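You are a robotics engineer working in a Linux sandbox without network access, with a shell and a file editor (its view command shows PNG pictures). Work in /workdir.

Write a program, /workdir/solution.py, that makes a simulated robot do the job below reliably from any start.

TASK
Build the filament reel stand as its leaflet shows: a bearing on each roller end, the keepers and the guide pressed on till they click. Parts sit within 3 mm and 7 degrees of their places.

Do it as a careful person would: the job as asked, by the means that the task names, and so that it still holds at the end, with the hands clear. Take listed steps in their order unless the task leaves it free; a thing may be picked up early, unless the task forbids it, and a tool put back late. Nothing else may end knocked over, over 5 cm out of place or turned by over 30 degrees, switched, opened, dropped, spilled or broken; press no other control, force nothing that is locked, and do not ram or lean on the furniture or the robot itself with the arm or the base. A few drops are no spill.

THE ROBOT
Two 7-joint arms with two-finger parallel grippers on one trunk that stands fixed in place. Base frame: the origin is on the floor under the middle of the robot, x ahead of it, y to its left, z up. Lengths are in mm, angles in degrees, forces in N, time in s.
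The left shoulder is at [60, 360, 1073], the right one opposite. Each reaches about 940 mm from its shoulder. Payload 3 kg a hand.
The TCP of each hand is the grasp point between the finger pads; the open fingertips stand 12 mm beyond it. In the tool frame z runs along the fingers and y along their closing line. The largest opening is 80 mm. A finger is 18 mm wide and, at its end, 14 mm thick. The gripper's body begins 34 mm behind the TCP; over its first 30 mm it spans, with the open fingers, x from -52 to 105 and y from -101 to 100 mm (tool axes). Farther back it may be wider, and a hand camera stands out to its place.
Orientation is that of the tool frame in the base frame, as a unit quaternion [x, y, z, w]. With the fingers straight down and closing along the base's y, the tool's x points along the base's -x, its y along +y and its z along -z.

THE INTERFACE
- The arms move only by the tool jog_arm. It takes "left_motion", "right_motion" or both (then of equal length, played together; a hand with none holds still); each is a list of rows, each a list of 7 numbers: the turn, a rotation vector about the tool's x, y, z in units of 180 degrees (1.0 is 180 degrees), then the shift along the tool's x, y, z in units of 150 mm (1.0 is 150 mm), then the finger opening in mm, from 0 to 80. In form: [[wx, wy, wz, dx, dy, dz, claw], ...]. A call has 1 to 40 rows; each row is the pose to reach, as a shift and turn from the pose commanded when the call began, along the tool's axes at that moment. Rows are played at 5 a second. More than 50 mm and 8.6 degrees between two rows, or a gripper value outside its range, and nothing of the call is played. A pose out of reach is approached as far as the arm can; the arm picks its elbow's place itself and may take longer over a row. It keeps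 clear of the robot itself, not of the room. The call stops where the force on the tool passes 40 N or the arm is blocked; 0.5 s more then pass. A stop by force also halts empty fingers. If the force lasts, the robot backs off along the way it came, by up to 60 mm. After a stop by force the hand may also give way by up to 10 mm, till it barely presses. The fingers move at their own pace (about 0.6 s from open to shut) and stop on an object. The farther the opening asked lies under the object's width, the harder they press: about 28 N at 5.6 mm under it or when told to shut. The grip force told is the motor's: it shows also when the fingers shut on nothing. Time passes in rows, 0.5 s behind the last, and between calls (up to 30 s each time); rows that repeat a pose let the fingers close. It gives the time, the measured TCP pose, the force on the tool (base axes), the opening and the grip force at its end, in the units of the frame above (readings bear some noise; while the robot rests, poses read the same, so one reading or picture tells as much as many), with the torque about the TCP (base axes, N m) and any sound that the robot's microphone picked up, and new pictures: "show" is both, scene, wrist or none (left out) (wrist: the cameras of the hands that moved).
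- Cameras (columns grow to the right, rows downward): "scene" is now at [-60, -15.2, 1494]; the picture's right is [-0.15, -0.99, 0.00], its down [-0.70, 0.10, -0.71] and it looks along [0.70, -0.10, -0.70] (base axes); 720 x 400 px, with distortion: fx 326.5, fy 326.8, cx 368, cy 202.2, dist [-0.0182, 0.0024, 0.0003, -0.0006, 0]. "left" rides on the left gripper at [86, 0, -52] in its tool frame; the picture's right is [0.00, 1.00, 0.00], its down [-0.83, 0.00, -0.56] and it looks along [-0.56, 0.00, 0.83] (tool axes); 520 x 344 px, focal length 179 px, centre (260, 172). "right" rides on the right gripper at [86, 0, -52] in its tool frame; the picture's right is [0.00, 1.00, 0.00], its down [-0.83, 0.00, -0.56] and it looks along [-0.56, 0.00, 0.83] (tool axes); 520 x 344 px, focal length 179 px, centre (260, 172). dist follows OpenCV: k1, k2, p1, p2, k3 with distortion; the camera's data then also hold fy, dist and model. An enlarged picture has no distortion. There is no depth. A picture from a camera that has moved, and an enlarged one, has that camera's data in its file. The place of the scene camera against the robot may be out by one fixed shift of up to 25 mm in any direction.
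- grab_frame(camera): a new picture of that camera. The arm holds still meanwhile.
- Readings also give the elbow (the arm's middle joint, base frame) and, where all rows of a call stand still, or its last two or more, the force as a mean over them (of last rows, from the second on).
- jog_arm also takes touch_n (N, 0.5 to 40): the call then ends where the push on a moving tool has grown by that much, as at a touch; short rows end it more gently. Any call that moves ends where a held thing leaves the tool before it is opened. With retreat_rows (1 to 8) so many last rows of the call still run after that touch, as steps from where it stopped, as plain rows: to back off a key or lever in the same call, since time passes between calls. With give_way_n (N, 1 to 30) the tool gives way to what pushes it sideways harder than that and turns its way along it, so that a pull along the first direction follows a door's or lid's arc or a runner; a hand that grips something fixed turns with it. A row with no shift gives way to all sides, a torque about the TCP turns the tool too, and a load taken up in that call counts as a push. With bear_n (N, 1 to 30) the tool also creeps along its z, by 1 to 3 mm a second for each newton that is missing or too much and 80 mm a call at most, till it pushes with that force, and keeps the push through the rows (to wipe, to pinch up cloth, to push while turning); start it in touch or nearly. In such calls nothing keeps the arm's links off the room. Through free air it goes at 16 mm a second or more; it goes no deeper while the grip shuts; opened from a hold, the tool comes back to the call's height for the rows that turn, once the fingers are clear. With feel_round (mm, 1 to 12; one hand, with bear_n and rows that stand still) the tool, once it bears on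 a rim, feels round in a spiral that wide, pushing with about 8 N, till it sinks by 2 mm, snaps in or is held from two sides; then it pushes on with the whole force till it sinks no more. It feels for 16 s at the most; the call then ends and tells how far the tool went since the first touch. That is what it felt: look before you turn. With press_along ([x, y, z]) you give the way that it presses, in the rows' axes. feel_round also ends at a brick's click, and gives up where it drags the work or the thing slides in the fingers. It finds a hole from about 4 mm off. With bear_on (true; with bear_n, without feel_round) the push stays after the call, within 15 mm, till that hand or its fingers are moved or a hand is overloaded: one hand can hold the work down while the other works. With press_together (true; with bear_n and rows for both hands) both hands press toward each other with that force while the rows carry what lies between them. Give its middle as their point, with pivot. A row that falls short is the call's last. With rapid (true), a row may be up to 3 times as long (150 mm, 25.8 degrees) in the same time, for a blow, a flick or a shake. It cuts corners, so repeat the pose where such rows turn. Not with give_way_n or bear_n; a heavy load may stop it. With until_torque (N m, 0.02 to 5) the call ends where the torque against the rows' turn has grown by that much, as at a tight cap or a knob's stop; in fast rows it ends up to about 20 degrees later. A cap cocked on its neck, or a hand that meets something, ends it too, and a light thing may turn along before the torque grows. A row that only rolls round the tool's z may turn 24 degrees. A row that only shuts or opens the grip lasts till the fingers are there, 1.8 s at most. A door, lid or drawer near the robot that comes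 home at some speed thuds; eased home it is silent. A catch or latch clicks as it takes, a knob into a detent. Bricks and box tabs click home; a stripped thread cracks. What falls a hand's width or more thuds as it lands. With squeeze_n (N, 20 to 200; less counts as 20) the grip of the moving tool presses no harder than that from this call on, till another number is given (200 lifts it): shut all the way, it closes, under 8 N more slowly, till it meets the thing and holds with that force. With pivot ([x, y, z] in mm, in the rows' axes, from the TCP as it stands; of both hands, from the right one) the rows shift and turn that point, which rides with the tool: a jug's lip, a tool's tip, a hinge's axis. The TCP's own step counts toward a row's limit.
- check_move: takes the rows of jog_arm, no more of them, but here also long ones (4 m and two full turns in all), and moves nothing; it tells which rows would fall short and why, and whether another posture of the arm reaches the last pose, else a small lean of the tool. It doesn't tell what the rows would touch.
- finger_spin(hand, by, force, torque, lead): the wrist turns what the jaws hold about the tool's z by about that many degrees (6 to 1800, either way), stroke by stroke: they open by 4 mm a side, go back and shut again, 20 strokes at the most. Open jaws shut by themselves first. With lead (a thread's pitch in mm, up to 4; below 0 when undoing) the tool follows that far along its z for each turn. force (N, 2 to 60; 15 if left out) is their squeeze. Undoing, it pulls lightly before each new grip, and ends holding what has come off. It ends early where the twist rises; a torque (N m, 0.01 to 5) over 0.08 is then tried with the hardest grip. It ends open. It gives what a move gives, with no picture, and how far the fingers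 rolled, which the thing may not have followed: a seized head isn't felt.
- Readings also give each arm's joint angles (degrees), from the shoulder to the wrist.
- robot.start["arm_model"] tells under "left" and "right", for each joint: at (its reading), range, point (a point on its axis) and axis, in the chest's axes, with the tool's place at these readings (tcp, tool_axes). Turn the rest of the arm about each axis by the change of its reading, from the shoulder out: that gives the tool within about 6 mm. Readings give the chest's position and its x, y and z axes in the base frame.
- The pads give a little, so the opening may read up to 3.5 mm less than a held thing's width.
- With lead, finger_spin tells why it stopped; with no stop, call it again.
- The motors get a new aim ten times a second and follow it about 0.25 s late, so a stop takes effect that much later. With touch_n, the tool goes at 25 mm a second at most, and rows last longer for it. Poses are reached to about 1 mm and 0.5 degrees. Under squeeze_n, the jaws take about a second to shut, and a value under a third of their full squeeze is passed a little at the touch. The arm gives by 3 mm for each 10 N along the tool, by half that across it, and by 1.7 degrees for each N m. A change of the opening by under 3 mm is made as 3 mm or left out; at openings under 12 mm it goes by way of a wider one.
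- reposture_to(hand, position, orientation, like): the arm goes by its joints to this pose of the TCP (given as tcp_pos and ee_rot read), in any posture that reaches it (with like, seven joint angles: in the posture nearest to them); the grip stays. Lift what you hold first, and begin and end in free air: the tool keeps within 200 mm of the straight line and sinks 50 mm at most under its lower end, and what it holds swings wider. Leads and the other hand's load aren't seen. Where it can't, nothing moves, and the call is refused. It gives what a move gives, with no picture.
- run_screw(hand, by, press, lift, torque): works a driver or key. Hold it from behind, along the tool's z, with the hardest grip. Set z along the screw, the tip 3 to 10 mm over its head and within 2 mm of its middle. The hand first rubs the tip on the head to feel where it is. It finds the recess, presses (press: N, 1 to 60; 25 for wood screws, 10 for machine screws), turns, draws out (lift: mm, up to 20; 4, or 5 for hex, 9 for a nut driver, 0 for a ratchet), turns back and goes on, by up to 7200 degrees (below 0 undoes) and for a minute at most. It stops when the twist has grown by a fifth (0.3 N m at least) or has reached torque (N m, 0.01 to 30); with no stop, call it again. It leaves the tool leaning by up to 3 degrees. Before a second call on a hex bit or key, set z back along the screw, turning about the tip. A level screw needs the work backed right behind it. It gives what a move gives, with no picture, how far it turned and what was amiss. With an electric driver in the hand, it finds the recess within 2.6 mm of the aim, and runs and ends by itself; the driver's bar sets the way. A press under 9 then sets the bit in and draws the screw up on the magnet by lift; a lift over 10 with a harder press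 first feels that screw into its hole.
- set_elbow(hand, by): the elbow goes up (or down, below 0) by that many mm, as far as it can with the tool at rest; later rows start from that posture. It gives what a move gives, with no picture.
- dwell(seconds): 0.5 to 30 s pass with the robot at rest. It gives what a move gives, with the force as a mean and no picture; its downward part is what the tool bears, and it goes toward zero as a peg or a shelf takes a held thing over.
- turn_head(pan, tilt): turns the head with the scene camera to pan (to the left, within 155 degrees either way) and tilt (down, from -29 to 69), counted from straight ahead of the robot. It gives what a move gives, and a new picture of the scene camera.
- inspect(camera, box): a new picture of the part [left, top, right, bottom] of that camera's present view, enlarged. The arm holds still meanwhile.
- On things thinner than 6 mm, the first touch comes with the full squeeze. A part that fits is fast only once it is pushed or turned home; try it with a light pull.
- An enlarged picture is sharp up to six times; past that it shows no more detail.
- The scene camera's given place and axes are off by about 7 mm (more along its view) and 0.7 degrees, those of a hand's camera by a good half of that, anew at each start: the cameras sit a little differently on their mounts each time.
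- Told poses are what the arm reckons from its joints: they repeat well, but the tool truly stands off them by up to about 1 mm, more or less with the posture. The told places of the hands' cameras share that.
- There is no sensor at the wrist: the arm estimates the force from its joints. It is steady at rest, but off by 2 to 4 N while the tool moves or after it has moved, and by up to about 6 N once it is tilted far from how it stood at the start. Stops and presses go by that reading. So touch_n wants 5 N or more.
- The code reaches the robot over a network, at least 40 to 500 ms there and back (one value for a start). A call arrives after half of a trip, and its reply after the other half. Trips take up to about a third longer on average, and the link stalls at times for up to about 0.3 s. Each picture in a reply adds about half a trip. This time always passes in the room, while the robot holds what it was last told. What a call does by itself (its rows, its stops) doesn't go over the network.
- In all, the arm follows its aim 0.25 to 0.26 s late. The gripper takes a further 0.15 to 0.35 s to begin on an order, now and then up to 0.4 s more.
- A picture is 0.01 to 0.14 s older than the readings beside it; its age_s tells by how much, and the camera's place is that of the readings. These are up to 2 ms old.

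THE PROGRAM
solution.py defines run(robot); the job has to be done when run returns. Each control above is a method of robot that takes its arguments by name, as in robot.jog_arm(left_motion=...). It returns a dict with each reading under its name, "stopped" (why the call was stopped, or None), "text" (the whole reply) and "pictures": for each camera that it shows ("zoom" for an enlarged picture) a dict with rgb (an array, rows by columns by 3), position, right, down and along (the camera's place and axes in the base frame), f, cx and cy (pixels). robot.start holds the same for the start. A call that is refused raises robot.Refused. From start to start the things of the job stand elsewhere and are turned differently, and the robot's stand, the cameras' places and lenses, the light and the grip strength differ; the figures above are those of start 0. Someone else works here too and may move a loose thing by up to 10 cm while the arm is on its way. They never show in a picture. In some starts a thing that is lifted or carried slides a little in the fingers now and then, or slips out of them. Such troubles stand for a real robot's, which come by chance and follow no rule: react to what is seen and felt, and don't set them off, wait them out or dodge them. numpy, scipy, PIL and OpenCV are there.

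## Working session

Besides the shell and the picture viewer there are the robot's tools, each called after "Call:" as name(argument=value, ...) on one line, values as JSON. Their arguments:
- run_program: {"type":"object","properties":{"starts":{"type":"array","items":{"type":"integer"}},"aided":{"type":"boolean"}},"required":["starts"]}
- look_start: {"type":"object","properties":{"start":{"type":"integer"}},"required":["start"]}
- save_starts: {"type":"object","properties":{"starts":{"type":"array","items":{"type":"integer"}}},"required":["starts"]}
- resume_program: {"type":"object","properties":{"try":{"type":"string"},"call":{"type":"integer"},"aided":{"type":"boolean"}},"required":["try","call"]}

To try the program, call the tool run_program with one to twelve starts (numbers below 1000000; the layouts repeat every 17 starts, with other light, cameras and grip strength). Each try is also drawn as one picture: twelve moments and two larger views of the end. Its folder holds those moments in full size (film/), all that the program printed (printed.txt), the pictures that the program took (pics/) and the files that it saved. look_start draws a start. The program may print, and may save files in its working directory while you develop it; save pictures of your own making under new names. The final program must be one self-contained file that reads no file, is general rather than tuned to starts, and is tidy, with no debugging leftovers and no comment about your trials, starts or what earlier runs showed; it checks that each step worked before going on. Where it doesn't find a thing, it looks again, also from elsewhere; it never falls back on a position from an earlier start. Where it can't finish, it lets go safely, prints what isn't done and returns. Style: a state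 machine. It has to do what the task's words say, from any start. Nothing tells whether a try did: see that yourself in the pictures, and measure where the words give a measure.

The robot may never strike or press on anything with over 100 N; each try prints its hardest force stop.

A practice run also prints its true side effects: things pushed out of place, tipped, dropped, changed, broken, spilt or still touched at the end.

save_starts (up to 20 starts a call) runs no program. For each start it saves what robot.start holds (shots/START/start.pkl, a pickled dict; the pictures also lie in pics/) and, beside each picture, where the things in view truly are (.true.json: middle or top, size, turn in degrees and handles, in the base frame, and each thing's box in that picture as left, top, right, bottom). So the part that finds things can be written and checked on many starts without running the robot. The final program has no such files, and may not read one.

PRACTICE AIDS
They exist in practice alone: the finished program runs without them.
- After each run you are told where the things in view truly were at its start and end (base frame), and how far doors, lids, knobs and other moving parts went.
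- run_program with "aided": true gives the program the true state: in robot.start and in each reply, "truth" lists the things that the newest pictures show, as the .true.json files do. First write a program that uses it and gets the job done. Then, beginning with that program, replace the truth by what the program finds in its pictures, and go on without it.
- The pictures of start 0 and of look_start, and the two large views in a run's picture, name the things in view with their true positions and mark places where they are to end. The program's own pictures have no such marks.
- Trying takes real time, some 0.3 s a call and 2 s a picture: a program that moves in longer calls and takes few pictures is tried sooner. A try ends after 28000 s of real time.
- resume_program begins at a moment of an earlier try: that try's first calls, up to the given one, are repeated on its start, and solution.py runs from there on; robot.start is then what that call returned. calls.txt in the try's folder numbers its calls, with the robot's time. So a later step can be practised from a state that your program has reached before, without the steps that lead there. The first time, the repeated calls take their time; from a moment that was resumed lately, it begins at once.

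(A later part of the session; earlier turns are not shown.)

Call:
run_program(starts=[102,107,109,110,111,112,113,114,115,116])

```text
start 102: the program ran to its end; ended at 758 s after 401 calls; force stops 0; side effects: none; picture: runs/038_start102/film.png
truly, at the start (base frame, mm): reel stand base middle [635.0, -92.0, 751.0], turned 112.0 degrees; side cheek middle [799.0, -99.0, 764.0], turned -104.0 degrees; side cheek middle [652.0, -251.0, 764.0], turned -7.0 degrees; reel roller middle [790.0, 222.0, 770.0], turned -63.0 degrees; black-sealed bearing middle [642.0, 145.0, 761.0], turned -63.0 degrees; black-sealed bearing middle [671.0, 87.0, 761.0], turned -63.0 degrees; reel roller middle [822.0, 159.0, 770.0], turned -63.0 degrees; black-sealed bearing middle [692.0, 169.0, 761.0], turned -63.0 degrees; black-sealed bearing middle [720.0, 112.0, 761.0], turned -63.0 degrees; guide post middle [851.0, -265.0, 767.0], turned -145.0 degrees; bearing keeper middle [651.0, -323.0, 761.0], turned -10.0 degrees; bearing keeper middle [643.0, -371.0, 761.0], turned -10.0 degrees; filament guide middle [772.0, -399.0, 754.0], turned 51.0 degrees; keeper board middle [647.0, -349.0, 750.0], turned -100.0 degrees; roller parts board middle [751.0, 163.0, 752.0], turned -63.0 degrees; sun gear middle [827.0, 408.0, 780.0], turned -90.0 degrees
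truly, at the end (base frame, mm): reel stand base middle [638.0, -114.0, 751.0], turned 179.0 degrees; side cheek middle [656.0, -67.0, 771.0], turned -1.0 degrees; side cheek middle [654.0, -163.0, 771.0], turned 179.0 degrees; reel roller middle [600.0, -115.0, 774.0], turned 179.0 degrees; black-sealed bearing middle [709.0, -167.0, 774.0], turned 179.0 degrees; black-sealed bearing middle [711.0, -65.0, 773.0], turned -1.0 degrees; reel roller middle [710.0, -117.0, 774.0], turned -1.0 degrees; black-sealed bearing middle [601.0, -63.0, 773.0], turned 179.0 degrees; black-sealed bearing middle [599.0, -165.0, 773.0], turned 179.0 degrees; guide post middle [549.0, -112.0, 775.0], turned 179.0 degrees; bearing keeper middle [654.0, -165.0, 789.0], turned 179.0 degrees; bearing keeper middle [656.0, -65.0, 789.0], turned -1.0 degrees; filament guide middle [549.0, -112.0, 808.0], turned -1.0 degrees
The stand is built.
real 892s cpu 33s

start 107: the program ran to its end; ended at 597 s after 395 calls; force stops 0; side effects: none; picture: runs/038_start107/film.png
truly, at the start (base frame, mm): reel stand base middle [655.0, -211.0, 751.0], turned 104.0 degrees; side cheek middle [870.0, -236.0, 764.0], turned -110.0 degrees; side cheek middle [713.0, -382.0, 764.0], turned -10.0 degrees; reel roller middle [774.0, 105.0, 770.0], turned -61.0 degrees; black-sealed bearing middle [630.0, 21.0, 761.0], turned -61.0 degrees; black-sealed bearing middle [661.0, -35.0, 761.0], turned -61.0 degrees; reel roller middle [808.0, 44.0, 770.0], turned -61.0 degrees; black-sealed bearing middle [678.0, 48.0, 761.0], turned -61.0 degrees; black-sealed bearing middle [709.0, -8.0, 761.0], turned -61.0 degrees; guide post middle [826.0, -124.0, 767.0], turned 134.0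 degrees; bearing keeper middle [692.0, -451.0, 761.0], turned 8.0 degrees; bearing keeper middle [699.0, -499.0, 761.0], turned 8.0 degrees; filament guide middle [770.0, -143.0, 754.0], turned -78.0 degrees; roller parts board middle [737.0, 44.0, 752.0], turned -61.0 degrees; sun gear middle [827.0, 308.0, 780.0], turned -90.0 degrees
truly, at the end (base frame, mm): reel stand base middle [652.0, -187.0, 751.0], turned 0.0 degrees; side cheek middle [635.0, -235.0, 772.0], turned -180.0 degrees; side cheek middle [634.0, -139.0, 771.0], turned 0.0 degrees; reel roller middle [690.0, -188.0, 774.0], turned -179.0 degrees; black-sealed bearing middle [689.0, -136.0, 773.0], turned 0.0 degrees; black-sealed bearing middle [580.0, -238.0, 773.0], turned -180.0 degrees; reel roller middle [580.0, -188.0, 774.0], turned -179.0 degrees; black-sealed bearing middle [690.0, -238.0, 774.0], turned 180.0 degrees; black-sealed bearing middle [579.0, -137.0, 773.0], turned 0.0 degrees; guide post middle [741.0, -186.0, 775.0], turned 90.0 degrees; bearing keeper middle [635.0, -237.0, 789.0], turned -179.0 degrees; bearing keeper middle [634.0, -137.0, 789.0], turned 1.0 degrees; filament guide middle [741.0, -186.0, 808.0], turned 1.0 degrees
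The stand is built.
real 783s cpu 34s

start 109: the program ran to its end; ended at 774 s after 482 calls; force stops 0; side effects: none; picture: runs/038_start109/film.png
truly, at the start (base frame, mm): reel stand base middle [677.0, -79.0, 751.0], turned -50.0 degrees; side cheek middle [859.0, -158.0, 764.0], turned -79.0 degrees; side cheek middle [725.0, -272.0, 764.0], turned -5.0 degrees; reel roller middle [755.0, 178.0, 770.0], turned -97.0 degrees; black-sealed bearing middle [588.0, 195.0, 761.0], turned -97.0 degrees; black-sealed bearing middle [581.0, 131.0, 761.0], turned -97.0 degrees; reel roller middle [746.0, 108.0, 770.0], turned -97.0 degrees; black-sealed bearing middle [643.0, 188.0, 761.0], turned -97.0 degrees; black-sealed bearing middle [635.0, 125.0, 761.0], turned -97.0 degrees; guide post middle [874.0, -391.0, 767.0], turned -108.0 degrees; bearing keeper middle [677.0, -326.0, 761.0], turned -5.0 degrees; bearing keeper middle [673.0, -374.0, 761.0], turned -5.0 degrees; filament guide middle [783.0, -492.0, 754.0], turned 72.0 degrees; roller parts board middle [689.0, 150.0, 752.0], turned -97.0 degrees; keeper board middle [675.0, -352.0, 750.0], turned -95.0 degrees; sun gear middle [827.0, 408.0, 780.0], turned -90.0 degrees
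truly, at the end (base frame, mm): reel stand base middle [650.0, -96.0, 751.0], turned -1.0 degrees; side cheek middle [634.0, -48.0, 771.0], turned -1.0 degrees; side cheek middle [632.0, -144.0, 771.0], turned 179.0 degrees; reel roller middle [688.0, -98.0, 774.0], turned -1.0 degrees; black-sealed bearing middle [577.0, -146.0, 773.0], turned 179.0 degrees; black-sealed bearing middle [579.0, -44.0, 773.0], turned -1.0 degrees; reel roller middle [578.0, -96.0, 774.0], turned -1.0 degrees; black-sealed bearing middle [689.0, -46.0, 774.0], turned 179.0 degrees; black-sealed bearing middle [687.0, -148.0, 773.0], turned 179.0 degrees; guide post middle [739.0, -98.0, 775.0], turned 89.0 degrees; bearing keeper middle [632.0, -146.0, 789.0], turned 179.0 degrees; bearing keeper middle [634.0, -46.0, 789.0], turned -1.0 degrees; filament guide middle [739.0, -98.0, 808.0], turned 179.0 degrees
Setback: the bearing left the right hand
Setback: the keeper left the right hand
The stand is built.
real 937s cpu 43s

start 110: the program ran to its end; ended at 584 s after 378 calls; force stops 0; side effects: none; picture: runs/038_start110/film.png
truly, at the start (base frame, mm): reel stand base middle [661.0, -119.0, 751.0], turned -169.0 degrees; side cheek middle [829.0, -79.0, 764.0], turned -68.0 degrees; side cheek middle [724.0, -261.0, 764.0], turned -18.0 degrees; reel roller middle [747.0, 180.0, 770.0], turned -91.0 degrees; black-sealed bearing middle [580.0, 179.0, 761.0], turned -91.0 degrees; black-sealed bearing middle [579.0, 115.0, 761.0], turned -91.0 degrees; reel roller middle [746.0, 110.0, 770.0], turned -91.0 degrees; black-sealed bearing middle [635.0, 178.0, 761.0], turned -91.0 degrees; black-sealed bearing middle [634.0, 114.0, 761.0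], turned -91.0 degrees; guide post middle [862.0, -247.0, 767.0], turned -151.0 degrees; bearing keeper middle [767.0, -352.0, 761.0], turned 2.0 degrees; bearing keeper middle [768.0, -400.0, 761.0], turned 2.0 degrees; filament guide middle [836.0, -291.0, 754.0], turned -153.0 degrees; roller parts board middle [684.0, 146.0, 752.0], turned -91.0 degrees; keeper board middle [767.0, -378.0, 750.0], turned -88.0 degrees; sun gear middle [827.0, 408.0, 780.0], turned -90.0 degrees
truly, at the end (base frame, mm): reel stand base middle [662.0, -120.0, 751.0], turned -170.0 degrees; side cheek middle [670.0, -70.0, 771.0], turned 10.0 degrees; side cheek middle [688.0, -164.0, 772.0], turned -170.0 degrees; reel roller middle [733.0, -108.0, 774.0], turned -170.0 degrees; black-sealed bearing middle [616.0, -77.0, 773.0], turned 10.0 degrees; black-sealed bearing middle [742.0, -157.0, 774.0], turned -169.0 degrees; reel roller middle [625.0, -128.0, 774.0], turned -169.0 degrees; black-sealed bearing middle [724.0, -57.0, 773.0], turned -170.0 degrees; black-sealed bearing middle [634.0, -177.0, 774.0], turned -169.0 degrees; guide post middle [575.0, -136.0, 775.0], turned -170.0 degrees; bearing keeper middle [688.0, -166.0, 789.0], turned -170.0 degrees; bearing keeper middle [670.0, -68.0, 789.0], turned 11.0 degrees; filament guide middle [575.0, -136.0, 808.0], turned -170.0 degrees
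The stand is built.
real 738s cpu 28s

start 111: the program ran to its end; ended at 569 s after 419 calls; force stops 0; side effects: none; picture: runs/038_start111/film.png
truly, at the start (base frame, mm): reel stand base middle [649.0, -91.0, 751.0], turned -89.0 degrees; side cheek middle [750.0, -59.0, 764.0], turned -86.0 degrees; side cheek middle [738.0, -256.0, 764.0], turned -6.0 degrees; reel roller middle [812.0, 161.0, 770.0], turned -91.0 degrees; black-sealed bearing middle [645.0, 160.0, 761.0], turned -91.0 degrees; black-sealed bearing middle [644.0, 96.0, 761.0], turned -91.0 degrees; reel roller middle [811.0, 91.0, 770.0], turned -91.0 degrees; black-sealed bearing middle [700.0, 159.0, 761.0], turned -91.0 degrees; black-sealed bearing middle [699.0, 95.0, 761.0], turned -91.0 degrees; guide post middle [554.0, -118.0, 767.0], turned -154.0 degrees; bearing keeper middle [665.0, -325.0, 761.0], turned 7.0 degrees; bearing keeper middle [671.0, -372.0, 761.0], turned 7.0 degrees; filament guide middle [797.0, -196.0, 754.0], turned -74.0 degrees; roller parts board middle [749.0, 127.0, 752.0], turned -91.0 degrees; sun gear middle [827.0, 408.0, 780.0], turned -90.0 degrees; keeper board middle [668.0, -350.0, 750.0], turned -83.0 degrees
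truly, at the end (base frame, mm): reel stand base middle [680.0, -78.0, 751.0], turned -161.0 degrees; side cheek middle [712.0, -118.0, 771.0], turned -161.0 degrees; side cheek middle [681.0, -27.0, 771.0], turned 19.0 degrees; reel roller middle [645.0, -92.0, 774.0], turned -161.0 degrees; black-sealed bearing middle [628.0, -43.0, 774.0], turned 18.0 degrees; black-sealed bearing middle [732.0, -7.0, 773.0], turned 19.0 degrees; reel roller middle [749.0, -56.0, 774.0], turned -161.0 degrees; black-sealed bearing middle [661.0, -139.0, 773.0], turned -161.0 degrees; black-sealed bearing middle [765.0, -103.0, 773.0], turned 19.0 degrees; guide post middle [596.0, -106.0, 775.0], turned 109.0 degrees; bearing keeper middle [681.0, -26.0, 789.0], turned 18.0 degrees; bearing keeper middle [712.0, -120.0, 789.0], turned -161.0 degrees; filament guide middle [596.0, -106.0, 808.0], turned 19.0 degrees
The stand is built.
real 764s cpu 38s

start 112: the program ran to its end; ended at 725 s after 389 calls; force stops 0; side effects: none; picture: runs/038_start112/film.png
truly, at the start (base frame, mm): reel stand base middle [679.0, -118.0, 751.0], turned 27.0 degrees; side cheek middle [841.0, -89.0, 764.0], turned -96.0 degrees; side cheek middle [703.0, -260.0, 764.0], turned -7.0 degrees; reel roller middle [765.0, 190.0, 770.0], turned -86.0 degrees; black-sealed bearing middle [599.0, 175.0, 761.0], turned -86.0 degrees; black-sealed bearing middle [603.0, 111.0, 761.0], turned -86.0 degrees; reel roller middle [770.0, 120.0, 770.0], turned -86.0 degrees; black-sealed bearing middle [654.0, 179.0, 761.0], turned -86.0 degrees; black-sealed bearing middle [658.0, 115.0, 761.0], turned -86.0 degrees; guide post middle [797.0, -323.0, 767.0], turned -151.0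 degrees; bearing keeper middle [678.0, -317.0, 761.0], turned 6.0 degrees; bearing keeper middle [683.0, -365.0, 761.0], turned 6.0 degrees; filament guide middle [858.0, -239.0, 754.0], turned 143.0 degrees; roller parts board middle [706.0, 151.0, 752.0], turned -86.0 degrees; keeper board middle [681.0, -343.0, 750.0], turned -84.0 degrees
truly, at the end (base frame, mm): reel stand base middle [694.0, -95.0, 751.0], turned 1.0 degrees; side cheek middle [677.0, -47.0, 771.0], turned 1.0 degrees; side cheek middle [678.0, -143.0, 771.0], turned -179.0 degrees; reel roller middle [732.0, -95.0, 774.0], turned -179.0 degrees; black-sealed bearing middle [622.0, -45.0, 773.0], turned -179.0 degrees; black-sealed bearing middle [623.0, -146.0, 773.0], turned -180.0 degrees; reel roller middle [622.0, -96.0, 774.0], turned -179.0 degrees; black-sealed bearing middle [732.0, -43.0, 773.0], turned -179.0 degrees; black-sealed bearing middle [733.0, -145.0, 773.0], turned -179.0 degrees; guide post middle [783.0, -94.0, 775.0], turned -89.0 degrees; bearing keeper middle [678.0, -145.0, 789.0], turned -180.0 degrees; bearing keeper middle [677.0, -45.0, 789.0], turned 1.0 degrees; filament guide middle [783.0, -94.0, 808.0], turned -179.0 degrees
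The stand is built.
real 865s cpu 31s

start 113: the program ran to its end; ended at 933 s after 537 calls; force stops 0; side effects: none; picture: runs/038_start113/film.png
truly, at the start (base frame, mm): reel stand base middle [694.0, -91.0, 751.0], turned 2.0 degrees; side cheek middle [848.0, -116.0, 764.0], turned -85.0 degrees; side cheek middle [641.0, -216.0, 764.0], turned -11.0 degrees; reel roller middle [819.0, 183.0, 770.0], turned -95.0 degrees; black-sealed bearing middle [653.0, 195.0, 761.0], turned -95.0 degrees; black-sealed bearing middle [647.0, 131.0, 761.0], turned -95.0 degrees; reel roller middle [813.0, 113.0, 770.0], turned -95.0 degrees; black-sealed bearing middle [707.0, 190.0, 761.0], turned -95.0 degrees; black-sealed bearing middle [702.0, 126.0, 761.0], turned -95.0 degrees; guide post middle [555.0, -348.0, 767.0], turned -77.0 degrees; bearing keeper middle [739.0, -315.0, 761.0], turned -6.0 degrees; bearing keeper middle [734.0, -363.0, 761.0], turned -6.0 degrees; filament guide middle [769.0, -183.0, 754.0], turned 86.0 degrees; roller parts board middle [754.0, 154.0, 752.0], turned -95.0 degrees; keeper board middle [737.0, -341.0, 750.0], turned -96.0 degrees; sun gear middle [827.0, 408.0, 780.0], turned -90.0 degrees
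truly, at the end (base frame, mm): reel stand base middle [629.0, -60.0, 751.0], turned 0.0 degrees; side cheek middle [613.0, -12.0, 771.0], turned 0.0 degrees; side cheek middle [612.0, -108.0, 772.0], turned -180.0 degrees; reel roller middle [558.0, -61.0, 774.0], turned 0.0 degrees; black-sealed bearing middle [558.0, -9.0, 773.0], turned 0.0 degrees; black-sealed bearing middle [557.0, -111.0, 773.0], turned -179.0 degrees; reel roller middle [668.0, -61.0, 774.0], turned -180.0 degrees; black-sealed bearing middle [668.0, -9.0, 773.0], turned -180.0 degrees; black-sealed bearing middle [667.0, -111.0, 773.0], turned 178.0 degrees; guide post middle [719.0, -59.0, 775.0], turned -180.0 degrees; bearing keeper middle [613.0, -10.0, 789.0], turned 0.0 degrees; bearing keeper middle [612.0, -110.0, 789.0], turned -180.0 degrees; filament guide middle [719.0, -59.0, 808.0], turned 0.0 degrees
Setback: the bearing does not sit in its place
Setback: the bearing left the left hand
Setback: the keeper left the right hand
The stand is built.
real 1111s cpu 55s

start 114: the program ran to its end; ended at 631 s after 419 calls; force stops 0; side effects: none; picture: runs/038_start114/film.png
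truly, at the start (base frame, mm): reel stand base middle [720.0, -125.0, 751.0], turned -84.0 degrees; side cheek middle [829.0, -61.0, 764.0], turned -101.0 degrees; side cheek middle [628.0, -283.0, 764.0], turned -6.0 degrees; reel roller middle [768.0, 182.0, 770.0], turned -86.0 degrees; black-sealed bearing middle [602.0, 166.0, 761.0], turned -86.0 degrees; black-sealed bearing middle [607.0, 102.0, 761.0], turned -86.0 degrees; reel roller middle [774.0, 112.0, 770.0], turned -86.0 degrees; black-sealed bearing middle [657.0, 170.0, 761.0], turned -86.0 degrees; black-sealed bearing middle [662.0, 106.0, 761.0], turned -86.0 degrees; guide post middle [609.0, -190.0, 767.0], turned -127.0 degrees; bearing keeper middle [677.0, -344.0, 761.0], turned -10.0 degrees; bearing keeper middle [669.0, -391.0, 761.0], turned -10.0 degrees; filament guide middle [801.0, -295.0, 754.0], turned 133.0 degrees; keeper board middle [672.0, -369.0, 750.0], turned -100.0 degrees; roller parts board middle [709.0, 142.0, 752.0], turned -86.0 degrees; sun gear middle [827.0, 408.0, 780.0], turned -90.0 degrees
truly, at the end (base frame, mm): reel stand base middle [705.0, -98.0, 751.0], turned -164.0 degrees; side cheek middle [734.0, -140.0, 771.0], turned -164.0 degrees; side cheek middle [708.0, -47.0, 771.0], turned 16.0 degrees; reel roller middle [669.0, -109.0, 774.0], turned -164.0 degrees; black-sealed bearing middle [655.0, -60.0, 773.0], turned 16.0 degrees; black-sealed bearing middle [760.0, -30.0, 774.0], turned 16.0 degrees; reel roller middle [774.0, -79.0, 774.0], turned -164.0 degrees; black-sealed bearing middle [788.0, -127.0, 774.0], turned -164.0 degrees; black-sealed bearing middle [682.0, -158.0, 773.0], turned -164.0 degrees; guide post middle [619.0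, -122.0, 775.0], turned -74.0 degrees; bearing keeper middle [735.0, -141.0, 789.0], turned -164.0 degrees; bearing keeper middle [708.0, -46.0, 789.0], turned 16.0 degrees; filament guide middle [619.0, -122.0, 808.0], turned 16.0 degrees
Setback: the bearing left the right hand
The stand is built.
real 817s cpu 36s

start 115: the program ran to its end; ended at 917 s after 615 calls; force stops 0; side effects: none; picture: runs/038_start115/film.png
truly, at the start (base frame, mm): reel stand base middle [690.0, -86.0, 751.0], turned 166.0 degrees; side cheek middle [860.0, -68.0, 764.0], turned -90.0 degrees; side cheek middle [739.0, -229.0, 764.0], turned -16.0 degrees; reel roller middle [777.0, 186.0, 770.0], turned -79.0 degrees; black-sealed bearing middle [614.0, 151.0, 761.0], turned -79.0 degrees; black-sealed bearing middle [626.0, 88.0, 761.0], turned -79.0 degrees; reel roller middle [791.0, 117.0, 770.0], turned -79.0 degrees; black-sealed bearing middle [668.0, 161.0, 761.0], turned -79.0 degrees; black-sealed bearing middle [680.0, 99.0, 761.0], turned -79.0 degrees; guide post middle [623.0, -226.0, 767.0], turned 170.0 degrees; bearing keeper middle [666.0, -356.0, 761.0], turned -26.0 degrees; bearing keeper middle [645.0, -399.0, 761.0], turned -26.0 degrees; filament guide middle [884.0, -361.0, 754.0], turned -144.0 degrees; roller parts board middle [723.0, 139.0, 752.0], turned -79.0 degrees; keeper board middle [655.0, -379.0, 750.0], turned -116.0 degrees; sun gear middle [827.0, 408.0, 780.0], turned -90.0 degrees
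truly, at the end (base frame, mm): reel stand base middle [683.0, -121.0, 751.0], turned -151.0 degrees; side cheek middle [674.0, -70.0, 771.0], turned 29.0 degrees; side cheek middle [721.0, -155.0, 772.0], turned -151.0 degrees; reel roller middle [746.0, -87.0, 774.0], turned -151.0 degrees; black-sealed bearing middle [674.0, -184.0, 773.0], turned -151.0 degrees; black-sealed bearing middle [625.0, -95.0, 774.0], turned 29.0 degrees; reel roller middle [650.0, -140.0, 774.0], turned -151.0 degrees; black-sealed bearing middle [721.0, -42.0, 773.0], turned -151.0 degrees; black-sealed bearing middle [770.0, -131.0, 773.0], turned -151.0 degrees; guide post middle [605.0, -164.0, 775.0], turned 29.0 degrees; bearing keeper middle [722.0, -157.0, 789.0], turned -151.0 degrees; bearing keeper middle [674.0, -69.0, 789.0], turned 29.0 degrees; filament guide middle [605.0, -164.0, 808.0], turned -152.0 degrees
Setback: the bearing is not seen in the fingers
Setback: the bearing is not seen in the fingers
Setback: the bearing is not seen in the fingers
Setback: the bearing is not seen in the fingers
Setback: the bearing is not seen in the fingers
Setback: the bearing is not seen in the fingers
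Setback: the bearing is not seen in the fingers
Setback: the bearing is not seen in the fingers
Setback: the bearing is not seen in the fingers
Setback: the bearing is not seen in the fingers
Setback: the keeper does not go home
The stand is built.
real 1186s cpu 63s

start 116: the program ran to its end; ended at 771 s after 493 calls; force stops 0; side effects: none; picture: runs/038_start116/film.png
truly, at the start (base frame, mm): reel stand base middle [680.0, -112.0, 751.0], turned 107.0 degrees; side cheek middle [832.0, -81.0, 764.0], turned -85.0 degrees; side cheek middle [695.0, -263.0, 764.0], turned 0.0 degrees; reel roller middle [790.0, 181.0, 770.0], turned -98.0 degrees; black-sealed bearing middle [624.0, 202.0, 761.0], turned -98.0 degrees; black-sealed bearing middle [615.0, 139.0, 761.0], turned -98.0 degrees; reel roller middle [780.0, 112.0, 770.0], turned -98.0 degrees; black-sealed bearing middle [679.0, 194.0, 761.0], turned -98.0 degrees; black-sealed bearing middle [670.0, 131.0, 761.0], turned -98.0 degrees; guide post middle [902.0, -99.0, 767.0], turned 133.0 degrees; bearing keeper middle [814.0, -362.0, 761.0], turned -32.0 degrees; bearing keeper middle [789.0, -403.0, 761.0], turned -32.0 degrees; filament guide middle [804.0, -246.0, 754.0], turned -119.0 degrees; roller parts board middle [724.0, 155.0, 752.0], turned -98.0 degrees; sun gear middle [827.0, 408.0, 780.0], turned -90.0 degrees
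truly, at the end (base frame, mm): reel stand base middle [659.0, -133.0, 751.0], turned 179.0 degrees; side cheek middle [677.0, -85.0, 771.0], turned -1.0 degrees; side cheek middle [676.0, -181.0, 771.0], turned 179.0 degrees; reel roller middle [731.0, -133.0, 774.0], turned -1.0 degrees; black-sealed bearing middle [622.0, -81.0, 773.0], turned -1.0 degrees; black-sealed bearing middle [620.0, -182.0, 773.0], turned 179.0 degrees; reel roller middle [621.0, -131.0, 774.0], turned 179.0 degrees; black-sealed bearing middle [732.0, -83.0, 774.0], turned 179.0 degrees; black-sealed bearing middle [730.0, -185.0, 773.0], turned 179.0 degrees; guide post middle [949.0, -112.0, 747.0], turned -4.0 degrees; bearing keeper middle [677.0, -84.0, 789.0], turned -1.0 degrees; bearing keeper middle [676.0, -183.0, 789.0], turned 179.0 degrees; filament guide middle [804.0, -246.0, 754.0], turned -119.0 degrees
Setback: the cheek left the right hand
Setback: no part was felt
Setback: the bearing left the left hand
Setback: no post is found that can be fitted
Setback: no post is found that can be fitted
Setback: no post is found that can be fitted
Not done, still to be fitted: 1 x post, 1 x guide
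real 945s cpu 71s
```

```bash
cd /workdir; ls; wc -l src/*.py exp/dev.py; cat tools/b.sh; ls -d tries/* runs/* 2>/dev/null | tail -15
```

```text
__pycache__
exp
pics
runs
shots
solution.py
src
start0
tools
view
   109 src/a_math.py
   181 src/b_shape.py
   251 src/c_parts.py
   239 src/d_view.py
    65 src/e_kin.py
   189 src/f_hand.py
   144 src/g_room.py
   268 src/h_find.py
   442 src/i_plan.py
   224 src/j_work.py
   234 src/k_main.py
    71 exp/dev.py
  2417 total
#!/bin/sh
cd /workdir; cat src/*.py "$@" > solution.py; python -m py_compile solution.py
runs/033_start109
runs/034_start102
runs/035_start106
runs/036_start106
runs/037_start106
runs/038_start102
runs/038_start107
runs/038_start109
runs/038_start110
runs/038_start111
runs/038_start112
runs/038_start113
runs/038_start114
runs/038_start115
runs/038_start116
```

```bash
cd /workdir; cat src/k_main.py
```

```text
# ---------------------------------------------------------------- the job, as a state machine

PARKS = {"left": shift(400, 500, 1130) @ DOWN, "right": shift(340, -360, 1280) @ DOWN}
LOOKOUTS = [("right", shift(620, -190, 1040) @ DOWN),
            ("left", shift(630, 50, 1000) @ DOWN),
            ("right", shift(700, -330, 980) @ turn(z=90) @ DOWN),
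            ("right", shift(690, -150, 990) @ turn(z=170) @ DOWN),
            ("left", shift(680, 120, 980) @ turn(z=-90) @ DOWN)]
MOST_SETBACKS = 20
MOST_PLANS_PER_PART = 14
MOST_DEAD_ENDS = 3


class Job:
    """Each state is a method that returns the next state."""

    def __init__(self, robot):
        self.troubles = Setback, robot.Refused
        self.hands = [Hand(robot, side) for side in ("right", "left")]
        self.room = self.plan = None
        self.setbacks = self.plans = self.dead_ends = 0
        self.untouched = True
        self.dice = np.random.default_rng(0)

    def run(self):
        state = self.start
        while state:
            try:
                note("== " + state.__name__, self)
                state = state()
            except self.troubles as trouble:
                print("Setback:", trouble)
                self.setbacks += 1
                state = self.recover if self.setbacks < MOST_SETBACKS else self.finish

    def hand(self, side):
        return next(hand for hand in self.hands if hand.side == side)

    def bring(self, hand, target, joints=None):
        """Parks the other hand, and brings this one above the target."""
        for other in self.hands:
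            if other is not hand and max(apart(other.aim, PARKS[other.side])) > 5:
                travel(self.room, other, PARKS[other.side])
        travel(self.room, hand, target, joints)
        if not hand.load:
            hand.grip(80)
            if not hand.calibrated:
                hand.calibrate()

    def examine(self, kind, points, hints, known=None):
        """Looks at these points from two sides for a part, which then replaces the known one."""
        room, views = self.room, []
        hand, stations = plan_look(room, self.hands, points, self.dice)
        for station in stations:
            self.bring(hand, station)
            views.append(hand.look(points, margin=14))
        if known:
            room.forget(known)
        if views and (thing := spot(room, kind, views, points, hints)):
            settle(thing)
            room.adopt(thing)

    def start(self):
        for side, target in (("left", PARKS["left"]), LOOKOUTS[0]):
            hand = self.hand(side)
            if not hand.swing(target, hand.chain.solve(target)):
                hand.go(target)
            hand.calibrate()
        near_view = hand.overview()
        hand.go(shift(x=100) @ hand.aim)
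        self.room = Room(near_view, hand.overview())
        return self.survey

    def survey(self):
        """Looks over the table, from one place after another while a part is missing."""
        room, examined = self.room, []
        for side, target in LOOKOUTS:
            hand = self.hand(side)
            self.bring(hand, target)
            overview = hand.overview()
            if room.stand:
                locate_stand(room, hand)
            forget_moved(room, overview)
            if self.untouched:
                search(room, hand, overview)
            while not self.untouched and (lead := next_lead(room, overview, examined)):
                self.examine(*lead)
            if not room.missing():
                break
        return self.choose

    def choose(self):
        """Plans the leaflet's next step, or a move that makes it possible."""
        room = self.room
        kind, seats = room.next_step()
        self.plans, self.untouched = self.plans + 1, False
        if kind is None or self.plans > MOST_PLANS_PER_PART or self.dead_ends >= MOST_DEAD_ENDS:
            return self.finish
        parts = room.loose(kind) if room.stand else []
        if plan := next(filter(None, plans_for(room, self.hands, parts, seats)), None):
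            self.plan, self.dead_ends = plan, 0
            if plan.path:
                return self.rake if plan.thing in parts else self.drag
            return self.take if plan.seat is None else self.make_ready
        self.dead_ends += 1
        for part in parts:
            part.lost = True
        raise Setback(f"no {kind.name} is found that can be fitted")

    def make_ready(self):
        """Before a keeper goes on, pushes its two bearings flush and looks that they are there."""
        room, plan = self.room, self.plan
        for bearing in room.of_kind(BEARING) if plan.thing.kind is KEEPER else []:
            if bearing.seat[1, 3] * plan.seat[1, 3] > 0 and (
                    push := plan_push(room, self.hands, bearing)):
                hand, before = push.hand, bearing.pose @ shift(z=16) @ push.pick.grip
                if any(np.greater(apart(hand.aim, before), (130, 9))):
                    self.bring(hand, before, push.pick.joints)
                hand.go(shift(z=35) @ before)
                locate_stand(room, hand)
                push_flush(hand, bearing.pose, push.pick.grip)
                if not confirm_seat(room, hand, bearing, bearing.seat):
                    raise Setback("a bearing has left its pocket")
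        return self.fit if plan.hand.load else self.take

    def approach(self):
        """Goes above the plan's part and looks at it; the state to go on with if it has moved."""
        plan, expected = self.plan, self.plan.thing.pose
        self.bring(plan.hand, plan.tool, plan.pick.joints)
        if not locate(self.room, plan.hand, plan.thing):
            return self.review
        distance, angle = apart(expected, plan.thing.pose)
        return self.choose if distance > 8 or angle > 12 else None

    def take(self):
        room, plan = self.room, self.plan
        try:
            if state := self.approach():
                return state
            take_bearing(room, plan) if plan.grasp.by_corner else take_part(plan)
        except Setback:
            room.failures.update([plan.grasp, (plan.hand, plan.thing.kind)])
            plan.thing.lost = True
            raise
        return self.set_down if plan.seat is None else self.fit

    def rake(self):
        if state := self.approach():
            return state
        self.plan.thing.lost = True
        rake_part(self.plan)
        return self.review

    def drag(self):
        plan = self.plan
        self.bring(plan.hand, plan.tool, plan.pick.joints)
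        if not locate_stand(self.room, plan.hand):
            return self.survey
        drag_stand(self.room, plan)
        return self.choose if locate_stand(self.room, plan.hand) else self.survey

    def set_down(self):
        plan = self.plan
        self.bring(plan.hand, plan.spot @ plan.place.grip, plan.place.joints)
        plan.thing.lost = True
        put_down(self.room, plan)
        return self.review

    def review(self):
        """Looks how the plan's part lies now."""
        thing = self.plan.thing
        around = np.vstack([thing.cloud + offset for offset in rectangle(12, 12, 0)])
        self.examine(thing.kind, around, [thing.pose], known=thing)
        return self.survey if thing.kind in self.room.missing() else self.choose

    def fit(self):
        room, plan = self.room, self.plan
        hand, thing, goal = plan.hand, plan.thing, room.base.pose @ plan.seat
        hand.load.tries += 1
        approach = goal @ shift(z=22) if thing.kind is BEARING else goal
        self.bring(hand, approach @ plan.place.grip, plan.place.joints)
        view = hand.look(np.vstack([thing.corners, room.base.corners]), margin=12)
        check_load(room, hand, view)
        if not locate_stand(room, hand, view):
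            raise Setback("the stand is not where it was")
        if thing.kind is BEARING:
            seat_bearing(room, plan)
        else:
            seat_from_above(room, plan, view)
        if not confirm_seat(room, hand, thing, plan.seat):
            raise Setback(f"the {thing.kind.name} does not sit in its place")
        self.plans = 0
        return self.choose

    def recover(self):
        """Gets the hands clear. A held part is tried again or set down; else all is surveyed."""
        room = self.room
        for hand in self.hands if room else []:
            if not hand.load and lifted(room, hand, hand.aim)[2, 3] > hand.aim[2, 3] + 3:
                let_go(hand)
            hand.back_off(place_of(lifted(room, hand, hand.aim)) - place_of(hand.aim), 10)
            if hand.load:
                held, seats = [as_held(hand)], room.free_seats(hand.load.thing.kind)
                if hand.load.grasp.seats and hand.load.tries < 5:
                    if plan := plan_seating(room, held, seats):
                        self.plan = plan
                        return self.make_ready
                self.plan = plan_set_down(room, self.hands, held)
                return self.set_down if self.plan else self.finish
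        return self.survey if room else self.start

    def finish(self):
        """Sets down what a hand still holds, takes the hands away, and tells what is left."""
        room = self.room
        for hand in self.hands if room else []:
            try:
                if hand.load and (plan := plan_set_down(room, [], [as_held(hand)])):
                    travel(room, hand, plan.spot @ plan.place.grip, plan.place.joints)
                    put_down(room, plan)
                elif not hand.load and hand.opening < 50:
                    let_go(hand)
                travel(room, hand, PARKS[hand.side])
            except self.troubles as trouble:
                print("Could not park:", trouble)
        fitted = collections.Counter(part.kind for part in (room.stand if room else []))
        left = [f"{len(seats) - fitted[kind]} x {kind.name}" for kind, seats in STEPS
                if fitted[kind] < len(seats)]
        print("Not done, still to be fitted: " + ", ".join(left) if left else "The stand is built.")


def run(robot):
    Job(robot).run()
```

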